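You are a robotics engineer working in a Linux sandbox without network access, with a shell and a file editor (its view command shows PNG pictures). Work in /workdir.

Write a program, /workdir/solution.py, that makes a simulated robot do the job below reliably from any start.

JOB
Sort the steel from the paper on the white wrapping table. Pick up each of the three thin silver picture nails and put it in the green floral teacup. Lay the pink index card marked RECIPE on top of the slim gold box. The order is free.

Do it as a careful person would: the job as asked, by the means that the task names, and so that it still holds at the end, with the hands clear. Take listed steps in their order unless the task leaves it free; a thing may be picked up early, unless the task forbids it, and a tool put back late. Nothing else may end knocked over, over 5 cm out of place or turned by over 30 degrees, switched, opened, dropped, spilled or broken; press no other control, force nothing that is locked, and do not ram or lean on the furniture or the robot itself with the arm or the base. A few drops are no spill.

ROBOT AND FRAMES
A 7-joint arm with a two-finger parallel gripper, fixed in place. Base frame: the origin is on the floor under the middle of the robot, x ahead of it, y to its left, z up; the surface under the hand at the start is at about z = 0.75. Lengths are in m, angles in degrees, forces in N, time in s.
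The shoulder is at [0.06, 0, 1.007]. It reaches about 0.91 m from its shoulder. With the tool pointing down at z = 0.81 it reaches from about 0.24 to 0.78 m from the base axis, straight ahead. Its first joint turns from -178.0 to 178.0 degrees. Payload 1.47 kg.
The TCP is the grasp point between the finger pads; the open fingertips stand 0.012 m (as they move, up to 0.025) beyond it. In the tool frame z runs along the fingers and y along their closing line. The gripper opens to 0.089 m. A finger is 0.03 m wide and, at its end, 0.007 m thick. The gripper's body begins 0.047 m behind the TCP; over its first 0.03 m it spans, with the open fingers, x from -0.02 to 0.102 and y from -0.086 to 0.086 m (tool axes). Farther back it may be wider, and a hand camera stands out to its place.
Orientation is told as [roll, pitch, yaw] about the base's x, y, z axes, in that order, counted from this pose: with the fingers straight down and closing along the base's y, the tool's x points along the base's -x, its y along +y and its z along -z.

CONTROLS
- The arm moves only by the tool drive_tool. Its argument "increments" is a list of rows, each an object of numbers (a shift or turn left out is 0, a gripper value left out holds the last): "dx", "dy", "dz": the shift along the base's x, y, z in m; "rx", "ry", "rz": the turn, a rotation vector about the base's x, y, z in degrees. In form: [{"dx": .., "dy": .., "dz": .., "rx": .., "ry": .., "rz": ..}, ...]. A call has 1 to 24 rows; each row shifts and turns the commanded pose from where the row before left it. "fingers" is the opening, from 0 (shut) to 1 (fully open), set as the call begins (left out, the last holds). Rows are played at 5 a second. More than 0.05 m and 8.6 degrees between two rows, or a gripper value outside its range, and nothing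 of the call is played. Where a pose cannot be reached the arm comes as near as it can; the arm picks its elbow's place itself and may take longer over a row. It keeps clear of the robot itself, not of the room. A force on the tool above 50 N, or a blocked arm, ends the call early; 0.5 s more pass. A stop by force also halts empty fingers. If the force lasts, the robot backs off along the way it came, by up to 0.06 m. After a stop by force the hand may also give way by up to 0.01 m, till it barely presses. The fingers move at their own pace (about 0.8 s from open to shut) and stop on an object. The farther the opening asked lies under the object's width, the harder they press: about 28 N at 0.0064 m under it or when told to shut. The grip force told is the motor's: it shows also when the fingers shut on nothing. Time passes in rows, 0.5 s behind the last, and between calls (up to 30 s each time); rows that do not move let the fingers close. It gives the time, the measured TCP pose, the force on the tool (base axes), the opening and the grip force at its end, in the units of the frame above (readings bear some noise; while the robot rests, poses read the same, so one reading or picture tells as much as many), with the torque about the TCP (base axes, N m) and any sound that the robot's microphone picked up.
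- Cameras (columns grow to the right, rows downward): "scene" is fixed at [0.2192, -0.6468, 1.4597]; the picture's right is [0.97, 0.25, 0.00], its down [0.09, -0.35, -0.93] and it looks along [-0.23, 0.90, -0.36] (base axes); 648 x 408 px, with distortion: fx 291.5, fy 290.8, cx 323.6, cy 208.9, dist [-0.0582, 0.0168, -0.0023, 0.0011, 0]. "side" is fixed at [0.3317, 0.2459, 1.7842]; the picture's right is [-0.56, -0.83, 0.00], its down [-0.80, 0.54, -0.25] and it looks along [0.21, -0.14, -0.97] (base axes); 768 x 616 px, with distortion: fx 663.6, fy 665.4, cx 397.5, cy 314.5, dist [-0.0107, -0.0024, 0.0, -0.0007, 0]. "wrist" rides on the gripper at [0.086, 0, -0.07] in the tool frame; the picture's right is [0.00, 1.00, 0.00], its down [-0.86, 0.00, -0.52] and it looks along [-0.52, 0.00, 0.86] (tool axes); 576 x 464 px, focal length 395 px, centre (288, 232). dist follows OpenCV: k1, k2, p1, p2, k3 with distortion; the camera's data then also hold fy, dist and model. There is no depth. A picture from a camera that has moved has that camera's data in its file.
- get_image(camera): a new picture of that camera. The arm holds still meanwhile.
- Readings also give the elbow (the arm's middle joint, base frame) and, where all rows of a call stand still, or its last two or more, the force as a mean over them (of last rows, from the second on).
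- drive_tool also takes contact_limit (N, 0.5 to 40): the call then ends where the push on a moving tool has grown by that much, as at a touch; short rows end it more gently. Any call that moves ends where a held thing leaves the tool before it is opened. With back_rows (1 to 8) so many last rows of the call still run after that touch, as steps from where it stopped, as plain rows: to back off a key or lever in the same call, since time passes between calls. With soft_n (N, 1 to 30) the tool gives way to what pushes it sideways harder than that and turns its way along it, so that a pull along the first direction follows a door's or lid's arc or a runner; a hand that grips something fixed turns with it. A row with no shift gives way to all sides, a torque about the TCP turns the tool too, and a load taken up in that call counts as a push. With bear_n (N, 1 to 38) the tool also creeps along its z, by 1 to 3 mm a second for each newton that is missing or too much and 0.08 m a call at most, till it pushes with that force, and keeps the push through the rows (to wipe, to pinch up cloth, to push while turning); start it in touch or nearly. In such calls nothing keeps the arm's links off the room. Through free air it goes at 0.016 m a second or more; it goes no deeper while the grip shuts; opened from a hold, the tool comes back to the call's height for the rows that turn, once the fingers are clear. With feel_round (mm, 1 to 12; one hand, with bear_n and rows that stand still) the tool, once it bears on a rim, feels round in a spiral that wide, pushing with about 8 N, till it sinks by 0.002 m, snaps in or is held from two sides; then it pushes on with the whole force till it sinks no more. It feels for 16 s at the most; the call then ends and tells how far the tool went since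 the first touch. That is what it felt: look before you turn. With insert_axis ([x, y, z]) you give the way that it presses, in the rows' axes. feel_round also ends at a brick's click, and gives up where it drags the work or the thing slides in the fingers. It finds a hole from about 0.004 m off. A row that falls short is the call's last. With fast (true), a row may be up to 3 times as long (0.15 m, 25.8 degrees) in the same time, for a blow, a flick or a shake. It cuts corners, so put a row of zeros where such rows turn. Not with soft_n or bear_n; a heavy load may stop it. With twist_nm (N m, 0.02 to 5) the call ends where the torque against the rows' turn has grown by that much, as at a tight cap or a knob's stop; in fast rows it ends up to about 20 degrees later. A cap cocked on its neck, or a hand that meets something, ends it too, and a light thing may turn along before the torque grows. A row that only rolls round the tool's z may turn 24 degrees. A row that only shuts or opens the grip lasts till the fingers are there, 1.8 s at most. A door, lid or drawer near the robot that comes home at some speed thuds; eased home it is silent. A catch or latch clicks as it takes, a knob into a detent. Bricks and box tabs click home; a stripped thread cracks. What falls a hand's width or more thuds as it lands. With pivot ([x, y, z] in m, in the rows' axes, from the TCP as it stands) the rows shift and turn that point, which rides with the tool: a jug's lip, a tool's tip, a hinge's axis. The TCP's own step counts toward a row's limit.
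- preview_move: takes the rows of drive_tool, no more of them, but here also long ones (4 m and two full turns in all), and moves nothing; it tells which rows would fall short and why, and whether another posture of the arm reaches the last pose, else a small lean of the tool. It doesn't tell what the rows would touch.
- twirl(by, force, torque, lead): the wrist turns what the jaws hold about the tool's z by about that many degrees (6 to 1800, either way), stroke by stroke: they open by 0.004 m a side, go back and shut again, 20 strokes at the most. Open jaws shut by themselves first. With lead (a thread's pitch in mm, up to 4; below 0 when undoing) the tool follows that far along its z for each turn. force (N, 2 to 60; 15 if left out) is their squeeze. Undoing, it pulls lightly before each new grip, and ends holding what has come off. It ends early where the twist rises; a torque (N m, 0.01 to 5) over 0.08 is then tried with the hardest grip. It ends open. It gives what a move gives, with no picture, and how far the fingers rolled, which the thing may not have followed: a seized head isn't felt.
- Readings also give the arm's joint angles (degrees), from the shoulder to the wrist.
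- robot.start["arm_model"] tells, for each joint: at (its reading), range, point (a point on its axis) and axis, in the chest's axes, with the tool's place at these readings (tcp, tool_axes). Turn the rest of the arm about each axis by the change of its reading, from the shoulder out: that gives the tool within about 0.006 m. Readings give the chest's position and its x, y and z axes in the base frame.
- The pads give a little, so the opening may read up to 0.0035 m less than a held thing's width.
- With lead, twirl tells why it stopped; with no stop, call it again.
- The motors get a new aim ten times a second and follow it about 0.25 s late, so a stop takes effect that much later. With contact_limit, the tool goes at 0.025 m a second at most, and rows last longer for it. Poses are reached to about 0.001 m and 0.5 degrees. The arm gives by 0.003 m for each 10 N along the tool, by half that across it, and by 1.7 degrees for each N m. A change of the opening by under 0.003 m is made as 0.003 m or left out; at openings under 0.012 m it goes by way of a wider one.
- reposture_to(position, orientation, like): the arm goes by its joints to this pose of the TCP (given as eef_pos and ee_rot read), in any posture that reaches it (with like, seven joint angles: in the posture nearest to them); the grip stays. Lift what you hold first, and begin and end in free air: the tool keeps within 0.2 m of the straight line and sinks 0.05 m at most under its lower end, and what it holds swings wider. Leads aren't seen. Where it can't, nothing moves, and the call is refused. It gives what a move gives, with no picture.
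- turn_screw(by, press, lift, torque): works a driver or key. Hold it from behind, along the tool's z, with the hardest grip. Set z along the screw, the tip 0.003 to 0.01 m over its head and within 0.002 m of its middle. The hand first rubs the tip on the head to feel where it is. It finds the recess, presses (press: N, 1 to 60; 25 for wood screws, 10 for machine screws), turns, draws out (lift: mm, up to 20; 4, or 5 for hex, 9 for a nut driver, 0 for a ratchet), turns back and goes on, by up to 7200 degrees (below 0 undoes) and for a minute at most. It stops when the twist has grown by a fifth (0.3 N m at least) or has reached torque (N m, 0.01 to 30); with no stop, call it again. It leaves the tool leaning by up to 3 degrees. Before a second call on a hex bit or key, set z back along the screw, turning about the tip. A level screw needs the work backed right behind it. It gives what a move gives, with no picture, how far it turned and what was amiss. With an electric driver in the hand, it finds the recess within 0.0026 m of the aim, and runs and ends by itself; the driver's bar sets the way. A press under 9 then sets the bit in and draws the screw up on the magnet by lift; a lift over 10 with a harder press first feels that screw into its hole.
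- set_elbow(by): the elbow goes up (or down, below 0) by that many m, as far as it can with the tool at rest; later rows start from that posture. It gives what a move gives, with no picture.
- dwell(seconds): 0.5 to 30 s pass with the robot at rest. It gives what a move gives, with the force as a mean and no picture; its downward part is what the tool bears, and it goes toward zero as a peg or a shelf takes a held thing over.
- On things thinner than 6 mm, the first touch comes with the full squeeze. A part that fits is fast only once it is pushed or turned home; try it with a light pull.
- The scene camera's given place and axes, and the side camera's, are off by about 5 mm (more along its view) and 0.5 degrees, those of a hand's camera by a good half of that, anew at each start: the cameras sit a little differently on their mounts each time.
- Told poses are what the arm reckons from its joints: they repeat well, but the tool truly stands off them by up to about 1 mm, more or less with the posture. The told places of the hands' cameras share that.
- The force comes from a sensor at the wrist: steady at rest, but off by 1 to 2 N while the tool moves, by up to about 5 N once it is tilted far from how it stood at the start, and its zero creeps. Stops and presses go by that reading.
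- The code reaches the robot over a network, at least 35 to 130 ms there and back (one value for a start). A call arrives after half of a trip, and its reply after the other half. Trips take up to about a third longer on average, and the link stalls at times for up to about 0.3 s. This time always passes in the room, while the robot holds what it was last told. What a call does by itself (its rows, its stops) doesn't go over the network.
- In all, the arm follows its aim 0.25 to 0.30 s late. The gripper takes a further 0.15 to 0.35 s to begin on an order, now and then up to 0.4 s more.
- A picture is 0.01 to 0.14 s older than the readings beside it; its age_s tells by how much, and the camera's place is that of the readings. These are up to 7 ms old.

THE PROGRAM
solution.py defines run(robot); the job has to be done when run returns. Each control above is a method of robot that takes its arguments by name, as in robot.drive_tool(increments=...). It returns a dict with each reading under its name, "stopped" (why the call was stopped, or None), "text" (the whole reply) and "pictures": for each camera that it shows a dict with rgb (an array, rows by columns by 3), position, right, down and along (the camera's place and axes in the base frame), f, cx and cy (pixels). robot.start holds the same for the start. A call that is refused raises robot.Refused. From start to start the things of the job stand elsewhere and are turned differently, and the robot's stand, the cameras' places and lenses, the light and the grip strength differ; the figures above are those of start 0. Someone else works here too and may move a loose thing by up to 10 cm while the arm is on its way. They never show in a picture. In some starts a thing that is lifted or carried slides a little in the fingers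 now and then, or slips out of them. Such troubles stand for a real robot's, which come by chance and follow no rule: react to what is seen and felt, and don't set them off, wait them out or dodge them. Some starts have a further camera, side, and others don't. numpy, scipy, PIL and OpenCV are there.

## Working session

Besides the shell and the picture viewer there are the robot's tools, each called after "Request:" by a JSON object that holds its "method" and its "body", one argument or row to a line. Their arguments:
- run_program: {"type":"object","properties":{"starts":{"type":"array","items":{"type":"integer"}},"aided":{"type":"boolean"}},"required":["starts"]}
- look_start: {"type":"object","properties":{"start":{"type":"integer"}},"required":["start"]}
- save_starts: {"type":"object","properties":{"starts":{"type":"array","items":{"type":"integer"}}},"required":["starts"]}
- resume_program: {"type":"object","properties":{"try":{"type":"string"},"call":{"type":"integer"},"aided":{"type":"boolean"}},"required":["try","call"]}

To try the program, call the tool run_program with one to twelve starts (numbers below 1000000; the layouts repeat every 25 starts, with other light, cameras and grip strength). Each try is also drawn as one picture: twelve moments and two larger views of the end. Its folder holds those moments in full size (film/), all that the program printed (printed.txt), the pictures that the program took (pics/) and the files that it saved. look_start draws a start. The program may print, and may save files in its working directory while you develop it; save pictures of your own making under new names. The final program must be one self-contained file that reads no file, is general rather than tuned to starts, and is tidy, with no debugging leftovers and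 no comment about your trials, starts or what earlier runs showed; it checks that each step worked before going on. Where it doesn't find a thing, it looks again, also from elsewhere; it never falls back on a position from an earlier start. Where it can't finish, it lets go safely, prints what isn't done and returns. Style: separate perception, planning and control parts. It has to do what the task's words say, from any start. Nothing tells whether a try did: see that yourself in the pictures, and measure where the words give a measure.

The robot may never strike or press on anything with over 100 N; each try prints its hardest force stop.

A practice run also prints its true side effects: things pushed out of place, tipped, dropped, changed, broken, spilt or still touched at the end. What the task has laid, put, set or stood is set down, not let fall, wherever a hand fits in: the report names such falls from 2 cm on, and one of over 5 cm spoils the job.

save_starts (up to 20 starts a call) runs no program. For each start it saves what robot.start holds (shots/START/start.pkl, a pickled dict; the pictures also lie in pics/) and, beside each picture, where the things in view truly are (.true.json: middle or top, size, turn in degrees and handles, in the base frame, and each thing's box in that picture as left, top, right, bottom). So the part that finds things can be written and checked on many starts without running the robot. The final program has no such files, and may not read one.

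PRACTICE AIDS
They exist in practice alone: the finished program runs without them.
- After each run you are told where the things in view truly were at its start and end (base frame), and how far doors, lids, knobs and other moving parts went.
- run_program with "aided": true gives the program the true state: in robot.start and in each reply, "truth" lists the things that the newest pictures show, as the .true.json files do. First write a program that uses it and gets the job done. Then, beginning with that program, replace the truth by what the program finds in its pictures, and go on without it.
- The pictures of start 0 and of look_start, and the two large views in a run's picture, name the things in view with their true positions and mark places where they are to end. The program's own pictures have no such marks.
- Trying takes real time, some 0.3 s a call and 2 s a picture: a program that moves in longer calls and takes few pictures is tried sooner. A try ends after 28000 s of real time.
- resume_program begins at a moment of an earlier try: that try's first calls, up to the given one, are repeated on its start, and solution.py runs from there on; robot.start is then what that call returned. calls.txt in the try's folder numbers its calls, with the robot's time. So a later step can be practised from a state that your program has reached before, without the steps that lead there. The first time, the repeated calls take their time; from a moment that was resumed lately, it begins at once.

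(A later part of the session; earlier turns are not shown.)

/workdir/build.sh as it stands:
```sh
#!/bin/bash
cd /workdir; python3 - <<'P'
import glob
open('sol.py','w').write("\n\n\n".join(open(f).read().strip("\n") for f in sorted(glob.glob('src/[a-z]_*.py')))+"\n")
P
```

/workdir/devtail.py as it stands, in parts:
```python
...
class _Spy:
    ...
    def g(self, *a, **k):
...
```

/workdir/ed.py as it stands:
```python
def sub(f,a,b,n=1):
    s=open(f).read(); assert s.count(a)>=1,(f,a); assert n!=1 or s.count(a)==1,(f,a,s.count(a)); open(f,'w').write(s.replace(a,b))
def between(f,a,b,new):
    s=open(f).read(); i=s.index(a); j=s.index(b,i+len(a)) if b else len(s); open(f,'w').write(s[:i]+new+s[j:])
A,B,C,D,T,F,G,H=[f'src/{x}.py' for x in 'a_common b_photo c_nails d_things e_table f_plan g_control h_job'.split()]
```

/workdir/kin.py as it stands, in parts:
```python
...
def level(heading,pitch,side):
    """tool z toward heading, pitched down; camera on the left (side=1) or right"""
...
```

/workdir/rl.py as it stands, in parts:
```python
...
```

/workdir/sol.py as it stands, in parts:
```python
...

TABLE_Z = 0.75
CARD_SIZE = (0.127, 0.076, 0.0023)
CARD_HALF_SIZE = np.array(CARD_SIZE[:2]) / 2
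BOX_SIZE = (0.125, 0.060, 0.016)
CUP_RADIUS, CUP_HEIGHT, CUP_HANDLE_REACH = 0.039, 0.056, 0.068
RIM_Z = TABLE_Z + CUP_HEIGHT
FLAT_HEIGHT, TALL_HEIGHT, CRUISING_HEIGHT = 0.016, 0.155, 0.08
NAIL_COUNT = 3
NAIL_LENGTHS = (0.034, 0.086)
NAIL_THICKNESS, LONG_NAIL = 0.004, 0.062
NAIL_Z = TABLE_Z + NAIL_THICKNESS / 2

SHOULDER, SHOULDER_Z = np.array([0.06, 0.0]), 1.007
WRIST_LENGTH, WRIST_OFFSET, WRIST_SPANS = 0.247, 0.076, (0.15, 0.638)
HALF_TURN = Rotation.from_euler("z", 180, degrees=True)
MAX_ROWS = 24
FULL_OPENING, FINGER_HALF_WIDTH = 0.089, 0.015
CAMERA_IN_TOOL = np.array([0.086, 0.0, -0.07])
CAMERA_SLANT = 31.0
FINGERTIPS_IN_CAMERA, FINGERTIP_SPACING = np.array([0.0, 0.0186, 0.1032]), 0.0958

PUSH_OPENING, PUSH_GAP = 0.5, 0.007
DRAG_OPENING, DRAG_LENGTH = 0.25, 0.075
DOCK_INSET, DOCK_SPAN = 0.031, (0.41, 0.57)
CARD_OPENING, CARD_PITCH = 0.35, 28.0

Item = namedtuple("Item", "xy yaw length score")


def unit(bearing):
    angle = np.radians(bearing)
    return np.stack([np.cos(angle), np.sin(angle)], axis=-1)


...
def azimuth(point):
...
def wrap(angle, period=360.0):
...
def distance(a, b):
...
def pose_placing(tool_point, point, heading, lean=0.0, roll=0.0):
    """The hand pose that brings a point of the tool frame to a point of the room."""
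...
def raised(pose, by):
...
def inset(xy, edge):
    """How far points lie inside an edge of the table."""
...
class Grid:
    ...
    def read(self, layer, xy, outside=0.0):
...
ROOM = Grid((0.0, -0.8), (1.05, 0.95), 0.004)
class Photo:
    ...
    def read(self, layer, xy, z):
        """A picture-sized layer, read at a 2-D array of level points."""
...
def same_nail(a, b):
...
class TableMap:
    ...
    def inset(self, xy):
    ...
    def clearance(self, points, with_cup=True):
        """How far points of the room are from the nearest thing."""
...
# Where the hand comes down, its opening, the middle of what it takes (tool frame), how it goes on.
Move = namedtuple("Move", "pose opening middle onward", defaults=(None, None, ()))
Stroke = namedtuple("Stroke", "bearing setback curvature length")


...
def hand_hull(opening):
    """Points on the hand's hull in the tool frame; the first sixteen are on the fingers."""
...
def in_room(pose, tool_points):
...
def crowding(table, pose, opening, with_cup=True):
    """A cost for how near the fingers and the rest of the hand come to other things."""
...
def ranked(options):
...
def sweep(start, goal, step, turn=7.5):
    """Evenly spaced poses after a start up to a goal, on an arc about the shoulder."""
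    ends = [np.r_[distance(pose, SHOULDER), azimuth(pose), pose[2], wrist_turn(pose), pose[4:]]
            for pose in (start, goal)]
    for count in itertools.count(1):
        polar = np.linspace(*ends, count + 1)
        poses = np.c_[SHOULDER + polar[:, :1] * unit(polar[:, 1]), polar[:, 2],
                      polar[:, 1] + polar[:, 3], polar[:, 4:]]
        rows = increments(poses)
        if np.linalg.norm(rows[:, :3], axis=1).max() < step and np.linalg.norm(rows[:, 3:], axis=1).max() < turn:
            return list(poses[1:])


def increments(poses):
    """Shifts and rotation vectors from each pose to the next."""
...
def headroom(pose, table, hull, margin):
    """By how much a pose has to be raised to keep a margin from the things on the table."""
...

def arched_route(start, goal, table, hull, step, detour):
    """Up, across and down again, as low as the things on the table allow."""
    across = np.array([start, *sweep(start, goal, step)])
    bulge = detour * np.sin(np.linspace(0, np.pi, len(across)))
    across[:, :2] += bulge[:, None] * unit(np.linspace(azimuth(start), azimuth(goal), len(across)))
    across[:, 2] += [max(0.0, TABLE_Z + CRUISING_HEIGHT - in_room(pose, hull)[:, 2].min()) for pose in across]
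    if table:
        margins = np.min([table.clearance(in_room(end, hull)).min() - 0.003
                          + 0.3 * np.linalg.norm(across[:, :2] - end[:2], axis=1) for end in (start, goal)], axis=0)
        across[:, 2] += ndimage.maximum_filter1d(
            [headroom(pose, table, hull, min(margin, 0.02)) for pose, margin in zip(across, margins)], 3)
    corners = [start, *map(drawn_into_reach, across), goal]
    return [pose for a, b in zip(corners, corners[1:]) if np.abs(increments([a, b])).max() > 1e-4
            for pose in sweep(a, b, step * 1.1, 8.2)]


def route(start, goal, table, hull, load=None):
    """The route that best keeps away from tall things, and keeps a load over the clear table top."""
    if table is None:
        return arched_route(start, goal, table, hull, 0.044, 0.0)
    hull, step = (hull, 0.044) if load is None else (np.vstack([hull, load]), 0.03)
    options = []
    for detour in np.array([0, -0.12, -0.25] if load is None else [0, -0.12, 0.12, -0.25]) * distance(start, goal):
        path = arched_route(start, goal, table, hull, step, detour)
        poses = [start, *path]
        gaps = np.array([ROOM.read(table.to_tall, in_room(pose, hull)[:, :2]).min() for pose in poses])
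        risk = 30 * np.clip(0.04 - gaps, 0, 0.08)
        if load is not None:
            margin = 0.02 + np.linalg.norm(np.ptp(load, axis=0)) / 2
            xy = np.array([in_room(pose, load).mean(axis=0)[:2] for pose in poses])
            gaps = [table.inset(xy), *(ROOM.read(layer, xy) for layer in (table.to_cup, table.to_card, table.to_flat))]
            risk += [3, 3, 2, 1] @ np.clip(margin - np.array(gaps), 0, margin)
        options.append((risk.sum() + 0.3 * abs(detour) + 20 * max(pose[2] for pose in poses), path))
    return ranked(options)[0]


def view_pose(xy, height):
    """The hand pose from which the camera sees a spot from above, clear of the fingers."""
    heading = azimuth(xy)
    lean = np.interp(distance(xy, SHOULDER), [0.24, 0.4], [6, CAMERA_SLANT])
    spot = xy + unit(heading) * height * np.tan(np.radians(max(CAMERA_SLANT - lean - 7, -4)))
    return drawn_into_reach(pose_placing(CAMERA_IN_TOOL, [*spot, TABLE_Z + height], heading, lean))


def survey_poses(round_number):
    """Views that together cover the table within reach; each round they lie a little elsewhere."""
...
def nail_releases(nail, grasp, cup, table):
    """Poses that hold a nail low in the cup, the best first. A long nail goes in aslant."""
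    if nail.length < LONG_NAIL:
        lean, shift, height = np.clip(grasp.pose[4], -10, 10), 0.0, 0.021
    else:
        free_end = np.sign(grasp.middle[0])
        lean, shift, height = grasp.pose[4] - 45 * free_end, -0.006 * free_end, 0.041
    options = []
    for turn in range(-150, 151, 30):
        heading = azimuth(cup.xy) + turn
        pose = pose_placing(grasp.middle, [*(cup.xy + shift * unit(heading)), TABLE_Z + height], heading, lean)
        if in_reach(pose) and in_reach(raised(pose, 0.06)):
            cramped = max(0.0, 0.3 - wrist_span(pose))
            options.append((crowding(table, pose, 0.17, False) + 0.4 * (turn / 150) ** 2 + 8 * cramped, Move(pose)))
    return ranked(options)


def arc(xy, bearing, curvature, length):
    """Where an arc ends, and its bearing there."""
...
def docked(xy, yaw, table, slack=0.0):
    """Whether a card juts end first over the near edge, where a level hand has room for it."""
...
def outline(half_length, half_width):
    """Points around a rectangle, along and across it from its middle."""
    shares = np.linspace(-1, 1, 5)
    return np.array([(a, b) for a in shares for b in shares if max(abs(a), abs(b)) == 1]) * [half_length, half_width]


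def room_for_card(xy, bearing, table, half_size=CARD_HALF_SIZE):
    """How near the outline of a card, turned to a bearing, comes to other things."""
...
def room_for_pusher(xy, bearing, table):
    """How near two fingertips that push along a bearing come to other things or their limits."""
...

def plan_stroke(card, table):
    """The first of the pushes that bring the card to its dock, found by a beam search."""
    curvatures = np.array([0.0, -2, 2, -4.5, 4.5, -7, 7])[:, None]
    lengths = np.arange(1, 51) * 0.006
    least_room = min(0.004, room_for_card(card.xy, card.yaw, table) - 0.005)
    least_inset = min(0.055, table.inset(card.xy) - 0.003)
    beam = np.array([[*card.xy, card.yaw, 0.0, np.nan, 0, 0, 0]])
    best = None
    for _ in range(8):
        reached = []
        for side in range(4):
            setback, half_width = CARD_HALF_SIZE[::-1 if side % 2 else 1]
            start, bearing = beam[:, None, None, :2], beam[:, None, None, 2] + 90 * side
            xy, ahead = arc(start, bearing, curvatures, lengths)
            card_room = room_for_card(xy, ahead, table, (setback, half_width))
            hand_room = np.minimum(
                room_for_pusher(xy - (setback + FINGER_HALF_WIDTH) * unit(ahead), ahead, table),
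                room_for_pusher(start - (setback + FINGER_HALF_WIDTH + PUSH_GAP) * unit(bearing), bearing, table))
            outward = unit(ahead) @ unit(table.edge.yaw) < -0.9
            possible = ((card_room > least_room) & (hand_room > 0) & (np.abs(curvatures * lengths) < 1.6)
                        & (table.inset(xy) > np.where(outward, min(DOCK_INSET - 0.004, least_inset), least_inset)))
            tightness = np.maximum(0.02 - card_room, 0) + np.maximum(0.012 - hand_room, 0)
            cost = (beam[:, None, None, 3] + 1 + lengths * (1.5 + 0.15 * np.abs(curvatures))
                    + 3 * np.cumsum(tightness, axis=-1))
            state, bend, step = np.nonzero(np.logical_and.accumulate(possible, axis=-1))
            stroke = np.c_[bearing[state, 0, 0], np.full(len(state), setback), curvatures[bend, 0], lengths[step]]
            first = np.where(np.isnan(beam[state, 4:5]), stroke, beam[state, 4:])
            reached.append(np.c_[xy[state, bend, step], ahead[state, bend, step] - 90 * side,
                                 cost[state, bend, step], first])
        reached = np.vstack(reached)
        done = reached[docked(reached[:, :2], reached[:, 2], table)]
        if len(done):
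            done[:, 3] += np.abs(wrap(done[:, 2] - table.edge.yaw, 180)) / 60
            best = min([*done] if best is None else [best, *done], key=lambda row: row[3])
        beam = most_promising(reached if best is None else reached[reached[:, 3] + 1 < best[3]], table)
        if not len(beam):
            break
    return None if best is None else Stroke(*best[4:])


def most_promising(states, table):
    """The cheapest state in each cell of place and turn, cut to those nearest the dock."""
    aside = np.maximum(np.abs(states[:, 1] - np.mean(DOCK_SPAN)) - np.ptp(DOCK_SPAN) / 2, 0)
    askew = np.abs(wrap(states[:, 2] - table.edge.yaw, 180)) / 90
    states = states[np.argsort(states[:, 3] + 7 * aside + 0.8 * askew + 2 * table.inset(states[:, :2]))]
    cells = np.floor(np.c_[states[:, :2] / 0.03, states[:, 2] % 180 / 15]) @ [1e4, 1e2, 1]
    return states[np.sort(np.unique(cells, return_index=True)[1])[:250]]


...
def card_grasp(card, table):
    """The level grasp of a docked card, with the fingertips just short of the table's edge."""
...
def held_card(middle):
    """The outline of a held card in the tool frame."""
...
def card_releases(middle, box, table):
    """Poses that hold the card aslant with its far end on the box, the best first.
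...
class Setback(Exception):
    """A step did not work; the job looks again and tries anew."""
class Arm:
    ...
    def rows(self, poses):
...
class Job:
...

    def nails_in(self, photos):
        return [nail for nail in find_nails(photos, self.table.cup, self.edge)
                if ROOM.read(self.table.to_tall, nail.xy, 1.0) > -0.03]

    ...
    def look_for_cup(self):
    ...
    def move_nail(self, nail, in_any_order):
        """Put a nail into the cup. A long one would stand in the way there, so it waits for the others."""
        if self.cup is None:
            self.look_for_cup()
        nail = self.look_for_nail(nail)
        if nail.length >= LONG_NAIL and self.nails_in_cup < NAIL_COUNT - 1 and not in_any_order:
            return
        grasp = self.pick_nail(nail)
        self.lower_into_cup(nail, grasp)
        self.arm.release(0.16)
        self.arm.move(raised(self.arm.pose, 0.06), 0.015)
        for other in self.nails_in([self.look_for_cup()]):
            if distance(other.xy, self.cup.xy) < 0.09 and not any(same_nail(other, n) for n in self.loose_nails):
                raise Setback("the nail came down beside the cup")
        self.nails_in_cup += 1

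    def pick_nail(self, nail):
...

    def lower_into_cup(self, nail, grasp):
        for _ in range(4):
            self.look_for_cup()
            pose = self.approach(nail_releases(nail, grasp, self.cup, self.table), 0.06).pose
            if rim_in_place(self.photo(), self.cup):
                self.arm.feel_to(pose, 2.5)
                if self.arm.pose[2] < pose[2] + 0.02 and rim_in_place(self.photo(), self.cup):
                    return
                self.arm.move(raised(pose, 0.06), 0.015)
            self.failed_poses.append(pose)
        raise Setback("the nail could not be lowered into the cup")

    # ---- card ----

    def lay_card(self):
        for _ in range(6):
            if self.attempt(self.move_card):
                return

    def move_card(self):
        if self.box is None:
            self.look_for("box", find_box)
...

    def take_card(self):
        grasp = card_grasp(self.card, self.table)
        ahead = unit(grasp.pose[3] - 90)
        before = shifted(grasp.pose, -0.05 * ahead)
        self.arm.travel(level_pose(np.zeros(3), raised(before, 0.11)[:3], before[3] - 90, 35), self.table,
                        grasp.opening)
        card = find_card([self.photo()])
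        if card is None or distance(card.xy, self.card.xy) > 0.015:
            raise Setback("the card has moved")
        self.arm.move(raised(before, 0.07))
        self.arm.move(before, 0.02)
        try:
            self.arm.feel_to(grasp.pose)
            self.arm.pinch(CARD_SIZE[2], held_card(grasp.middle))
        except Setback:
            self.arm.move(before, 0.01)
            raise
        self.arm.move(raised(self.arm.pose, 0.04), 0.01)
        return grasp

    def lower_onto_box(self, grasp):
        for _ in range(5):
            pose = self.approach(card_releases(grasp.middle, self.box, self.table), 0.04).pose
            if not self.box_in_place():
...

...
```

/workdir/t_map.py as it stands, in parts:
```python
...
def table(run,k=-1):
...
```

```bash
cd /workdir && cp sol.py sol_before_tidy.py && python3 - <<'E'
from ed import *
# constants
between(A,"TABLE_Z = 0.75","Item = namedtuple",'''TABLE_Z = 0.75
CARD_SIZE = (0.127, 0.076, 0.0023)
CARD_HALF_SIZE = np.array(CARD_SIZE[:2]) / 2
BOX_SIZE = (0.125, 0.060, 0.016)
CUP_RADIUS, CUP_HEIGHT, CUP_HANDLE_REACH = 0.039, 0.056, 0.068
RIM_Z = TABLE_Z + CUP_HEIGHT
NAIL_COUNT = 3
NAIL_LENGTHS = (0.034, 0.086)
NAIL_THICKNESS, LONG_NAIL = 0.004, 0.062
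NAIL_Z = TABLE_Z + NAIL_THICKNESS / 2

# Heights over the table: taken for flat and for bulky things, and kept by the travelling hand.
FLAT_HEIGHT, TALL_HEIGHT, CRUISING_HEIGHT = 0.016, 0.155, 0.08

SHOULDER, SHOULDER_Z = np.array([0.06, 0.0]), 1.007
WRIST_LENGTH, WRIST_OFFSET, WRIST_SPANS = 0.247, 0.076, (0.15, 0.638)
HALF_TURN = Rotation.from_euler("z", 180, degrees=True)
MAX_ROWS = 24
FULL_OPENING, FINGER_HALF_WIDTH = 0.089, 0.015
CAMERA_IN_TOOL = np.array([0.086, 0.0, -0.07])
CAMERA_SLANT = 31.0
FINGERTIPS_IN_CAMERA, FINGERTIP_SPACING = np.array([0.0, 0.0186, 0.1032]), 0.0958

# Openings are shares of the full one. The dock is where the card is taken: its middle lies
# DOCK_INSET inside the table's edge, within a span of y in which the arm can hold the hand level.
PUSH_OPENING, PUSH_GAP = 0.5, 0.007
DRAG_OPENING, DRAG_LENGTH = 0.25, 0.075
DOCK_INSET, DOCK_SPAN = 0.031, (0.41, 0.57)
CARD_OPENING, CARD_PITCH = 0.35, 28.0

# A thing that was seen: its middle, bearing and length, and how clearly it showed.
''')
sub(F,"""        rows = increments(poses)
        if np.linalg.norm(rows[:, :3], axis=1).max() < step and np.linalg.norm(rows[:, 3:], axis=1).max() < turn:
""","""        longest_shift, longest_turn = np.linalg.norm(increments(poses).reshape(-1, 2, 3), axis=2).max(axis=0)
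        if longest_shift < step and longest_turn < turn:
""")
between(F,"def arched_route(","def view_pose(",'''def arched_route(start, goal, table, hull, step, detour):
    """Up, across and down again, as low as the things on the table allow."""
    across = np.array([start, *sweep(start, goal, step)])
    bulge = detour * np.sin(np.linspace(0, np.pi, len(across)))
    across[:, :2] += bulge[:, None] * unit(np.linspace(azimuth(start), azimuth(goal), len(across)))
    across[:, 2] += [max(0.0, TABLE_Z + CRUISING_HEIGHT - in_room(pose, hull)[:, 2].min()) for pose in across]
    if table:
        margins = np.full(len(across), 0.02)
        for end in (start, goal):
            at_end = table.clearance(in_room(end, hull)).min() - 0.003
            margins = np.minimum(margins, at_end + 0.3 * np.linalg.norm(across[:, :2] - end[:2], axis=1))
        lifts = [headroom(pose, table, hull, margin) for pose, margin in zip(across, margins)]
        across[:, 2] += ndimage.maximum_filter1d(lifts, 3)
    corners = [start, *map(drawn_into_reach, across), goal]
    return [pose for a, b in zip(corners, corners[1:]) if np.abs(increments([a, b])).max() > 1e-4
            for pose in sweep(a, b, step * 1.1, 8.2)]


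def route_risk(poses, table, hull, load):
    """A cost for passing tall things, for going high, and for a load that isn't over the clear top."""
    gaps = np.array([ROOM.read(table.to_tall, in_room(pose, hull)[:, :2]).min() for pose in poses])
    risk = 30 * np.clip(0.04 - gaps, 0, 0.08)
    if load is not None:
        margin = 0.02 + np.linalg.norm(np.ptp(load, axis=0)) / 2
        xy = np.array([in_room(pose, load).mean(axis=0)[:2] for pose in poses])
        things = [ROOM.read(layer, xy) for layer in (table.to_cup, table.to_card, table.to_flat)]
        risk += [3, 3, 2, 1] @ np.clip(margin - np.array([table.inset(xy), *things]), 0, margin)
    return risk.sum() + 20 * max(pose[2] for pose in poses)


def route(start, goal, table, hull, load=None):
    """The safest of a few routes, the direct one and some that bulge in or out."""
    if table is None:
        return arched_route(start, goal, table, hull, 0.044, 0.0)
    step, bulges = 0.044, (0, -0.12, -0.25)
    if load is not None:
        hull, step, bulges = np.vstack([hull, load]), 0.03, (0, -0.12, 0.12, -0.25)
    options = []
    for detour in np.array(bulges) * distance(start, goal):
        path = arched_route(start, goal, table, hull, step, detour)
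        options.append((route_risk([start, *path], table, hull, load) + 0.3 * abs(detour), path))
    return ranked(options)[0]


''')
sub(F,"""        pose = pose_placing(grasp.middle, [*(cup.xy + shift * unit(heading)), TABLE_Z + height], heading, lean)
""","""        spot = cup.xy + shift * unit(heading)
        pose = pose_placing(grasp.middle, [*spot, TABLE_Z + height], heading, lean)
""")
sub(F,"""            options.append((crowding(table, pose, 0.17, False) + 0.4 * (turn / 150) ** 2 + 8 * cramped, Move(pose)))
""","""            cost = crowding(table, pose, 0.17, with_cup=False) + 0.4 * (turn / 150) ** 2 + 8 * cramped
            options.append((cost, Move(pose)))
""")
sub(F,"""    return np.array([(a, b) for a in shares for b in shares if max(abs(a), abs(b)) == 1]) * [half_length, half_width]
""","""    return np.array([(a * half_length, b * half_width) for a in shares for b in shares
                     if max(abs(a), abs(b)) == 1])
""")
between(F,"def plan_stroke(","def most_promising(",'''def plan_stroke(card, table):
    """The first of the pushes that bring the card to its dock, found by a beam search.

    A state is a row: the card's x, y and yaw, the cost so far, and the first stroke on the way to it.
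    """
    least_room = min(0.004, room_for_card(card.xy, card.yaw, table) - 0.005)
    least_inset = min(0.055, table.inset(card.xy) - 0.003)
    beam = np.array([[*card.xy, card.yaw, 0.0, np.nan, 0, 0, 0]])
    best = None
    for _ in range(8):
        reached = np.vstack([pushed_states(beam, side, table, least_room, least_inset) for side in range(4)])
        done = reached[docked(reached[:, :2], reached[:, 2], table)]
        if len(done):
            done[:, 3] += np.abs(wrap(done[:, 2] - table.edge.yaw, 180)) / 60
            best = min([*done] if best is None else [best, *done], key=lambda row: row[3])
        beam = most_promising(reached if best is None else reached[reached[:, 3] + 1 < best[3]], table)
        if not len(beam):
            break
    return None if best is None else Stroke(*best[4:])


def pushed_states(beam, side, table, least_room, least_inset):
    """All states that one push on a side of the card can reach from those of the beam."""
    curvatures = np.array([0.0, -2, 2, -4.5, 4.5, -7, 7])[:, None]
    lengths = np.arange(1, 51) * 0.006
    setback, half_width = CARD_HALF_SIZE[::-1 if side % 2 else 1]
    behind = setback + FINGER_HALF_WIDTH
    start, bearing = beam[:, None, None, :2], beam[:, None, None, 2] + 90 * side
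    xy, ahead = arc(start, bearing, curvatures, lengths)
    card_room = room_for_card(xy, ahead, table, (setback, half_width))
    hand_room = np.minimum(room_for_pusher(xy - behind * unit(ahead), ahead, table),
                           room_for_pusher(start - (behind + PUSH_GAP) * unit(bearing), bearing, table))
    outward = unit(ahead) @ unit(table.edge.yaw) < -0.9
    on_table = table.inset(xy) > np.where(outward, min(DOCK_INSET - 0.004, least_inset), least_inset)
    possible = on_table & (card_room > least_room) & (hand_room > 0) & (np.abs(curvatures * lengths) < 1.6)
    tightness = np.maximum(0.02 - card_room, 0) + np.maximum(0.012 - hand_room, 0)
    cost = (beam[:, None, None, 3] + 1 + lengths * (1.5 + 0.15 * np.abs(curvatures))
            + 3 * np.cumsum(tightness, axis=-1))
    state, bend, step = np.nonzero(np.logical_and.accumulate(possible, axis=-1))
    stroke = np.c_[bearing[state, 0, 0], np.full(len(state), setback), curvatures[bend, 0], lengths[step]]
    first = np.where(np.isnan(beam[state, 4:5]), stroke, beam[state, 4:])
    return np.c_[xy[state, bend, step], ahead[state, bend, step] - 90 * side, cost[state, bend, step], first]


''')
sub(F,"""Move = namedtuple("Move", "pose opening middle onward", defaults=(None, None, ()))
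Stroke""","""Move = namedtuple("Move", "pose opening middle onward", defaults=(None, None, ()))
# A push on the card along an arc; the setback is from the card's middle to the side that is pushed.
Stroke""")
sub(H,"""        for other in self.nails_in([self.look_for_cup()]):
            if distance(other.xy, self.cup.xy) < 0.09 and not any(same_nail(other, n) for n in self.loose_nails):
                raise Setback("the nail came down beside the cup")
        self.nails_in_cup += 1
""","""        self.check_beside_cup()
        self.nails_in_cup += 1
""")
sub(H,"""    # ---- card ----
""","""    def check_beside_cup(self):
        for nail in self.nails_in([self.look_for_cup()]):
            is_new = not any(same_nail(nail, other) for other in self.loose_nails)
            if is_new and distance(nail.xy, self.cup.xy) < 0.09:
                raise Setback("the nail came down beside the cup")

    # ---- card ----
""")
sub(H,"""    def lower_into_cup(self, nail, grasp):
""","""    def lower_into_cup(self, nail, grasp):
        \"\"\"Bring the held nail down in the cup, making sure before and after that the rim is around it.\"\"\"
""")
sub(H,"""    def take_card(self):
""","""    def take_card(self):
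        \"\"\"Pinch the jutting end of the docked card with a level hand, and lift it.\"\"\"
""")
sub(H,"""    def lower_onto_box(self, grasp):
""","""    def lower_onto_box(self, grasp):
        \"\"\"Rest the card's far end on the box, then let the near end down on the opening lower finger.\"\"\"
""")
sub(H,"""    def nails_in(self, photos):
""","""    def nails_in(self, photos):
        \"\"\"The nails that pictures show, without look-alikes on top of bulky things.\"\"\"
""")
E
./build.sh; python3 lint.py; cat > t_same.py <<'E'
import numpy as np,sol,sol_before_tidy as old
from t_map import *
for run in ('018_start168','018_start157','018_start172'):
    T,ph,cup,box,card=table(run,0)
    print(plan_stroke(card,T),old.plan_stroke(card,T))
    mid=np.array([0,0,.066]); g=card_grasp(Item(np.array([T.edge.xy[0]+.031,.43]),0,0,0),T); pose=card_releases(mid,box,T)[0].pose
    a=(raised(g.pose,.04),raised(pose,.04),T,hand_hull(0),held_card(mid))
    print(np.abs(np.array(route(*a))-old.route(*a)).max())
    a=(survey_poses(0)[3],survey_poses(0)[7],T,hand_hull(1)); print(np.abs(np.array(route(*a))-old.route(*a)).max())
E
python3 t_same.py
```

```text
lines 1492 over110 0
[]
Stroke(bearing=np.float64(18.317476000764515), setback=np.float64(0.038), curvature=np.float64(7.0), length=np.float64(0.228)) Stroke(bearing=np.float64(18.317476000764515), setback=np.float64(0.038), curvature=np.float64(7.0), length=np.float64(0.228))
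0.0
0.0
Stroke(bearing=np.float64(176.10868483234793), setback=np.float64(0.0635), curvature=np.float64(-7.0), length=np.float64(0.15)) Stroke(bearing=np.float64(176.10868483234793), setback=np.float64(0.0635), curvature=np.float64(-7.0), length=np.float64(0.15))
0.0
0.0
Stroke(bearing=np.float64(122.80513190128858), setback=np.float64(0.038), curvature=np.float64(-2.0), length=np.float64(0.198)) Stroke(bearing=np.float64(122.80513190128858), setback=np.float64(0.038), curvature=np.float64(-2.0), length=np.float64(0.198))
0.0
0.0
```

```bash
cd /workdir && ./build.sh && cp sol.py solution.py && cp sol.py final_v1.py && grep -nE "open\(|truth|pickle" solution.py; python3 -c "import solution" && echo ok
```

```text
ok
```

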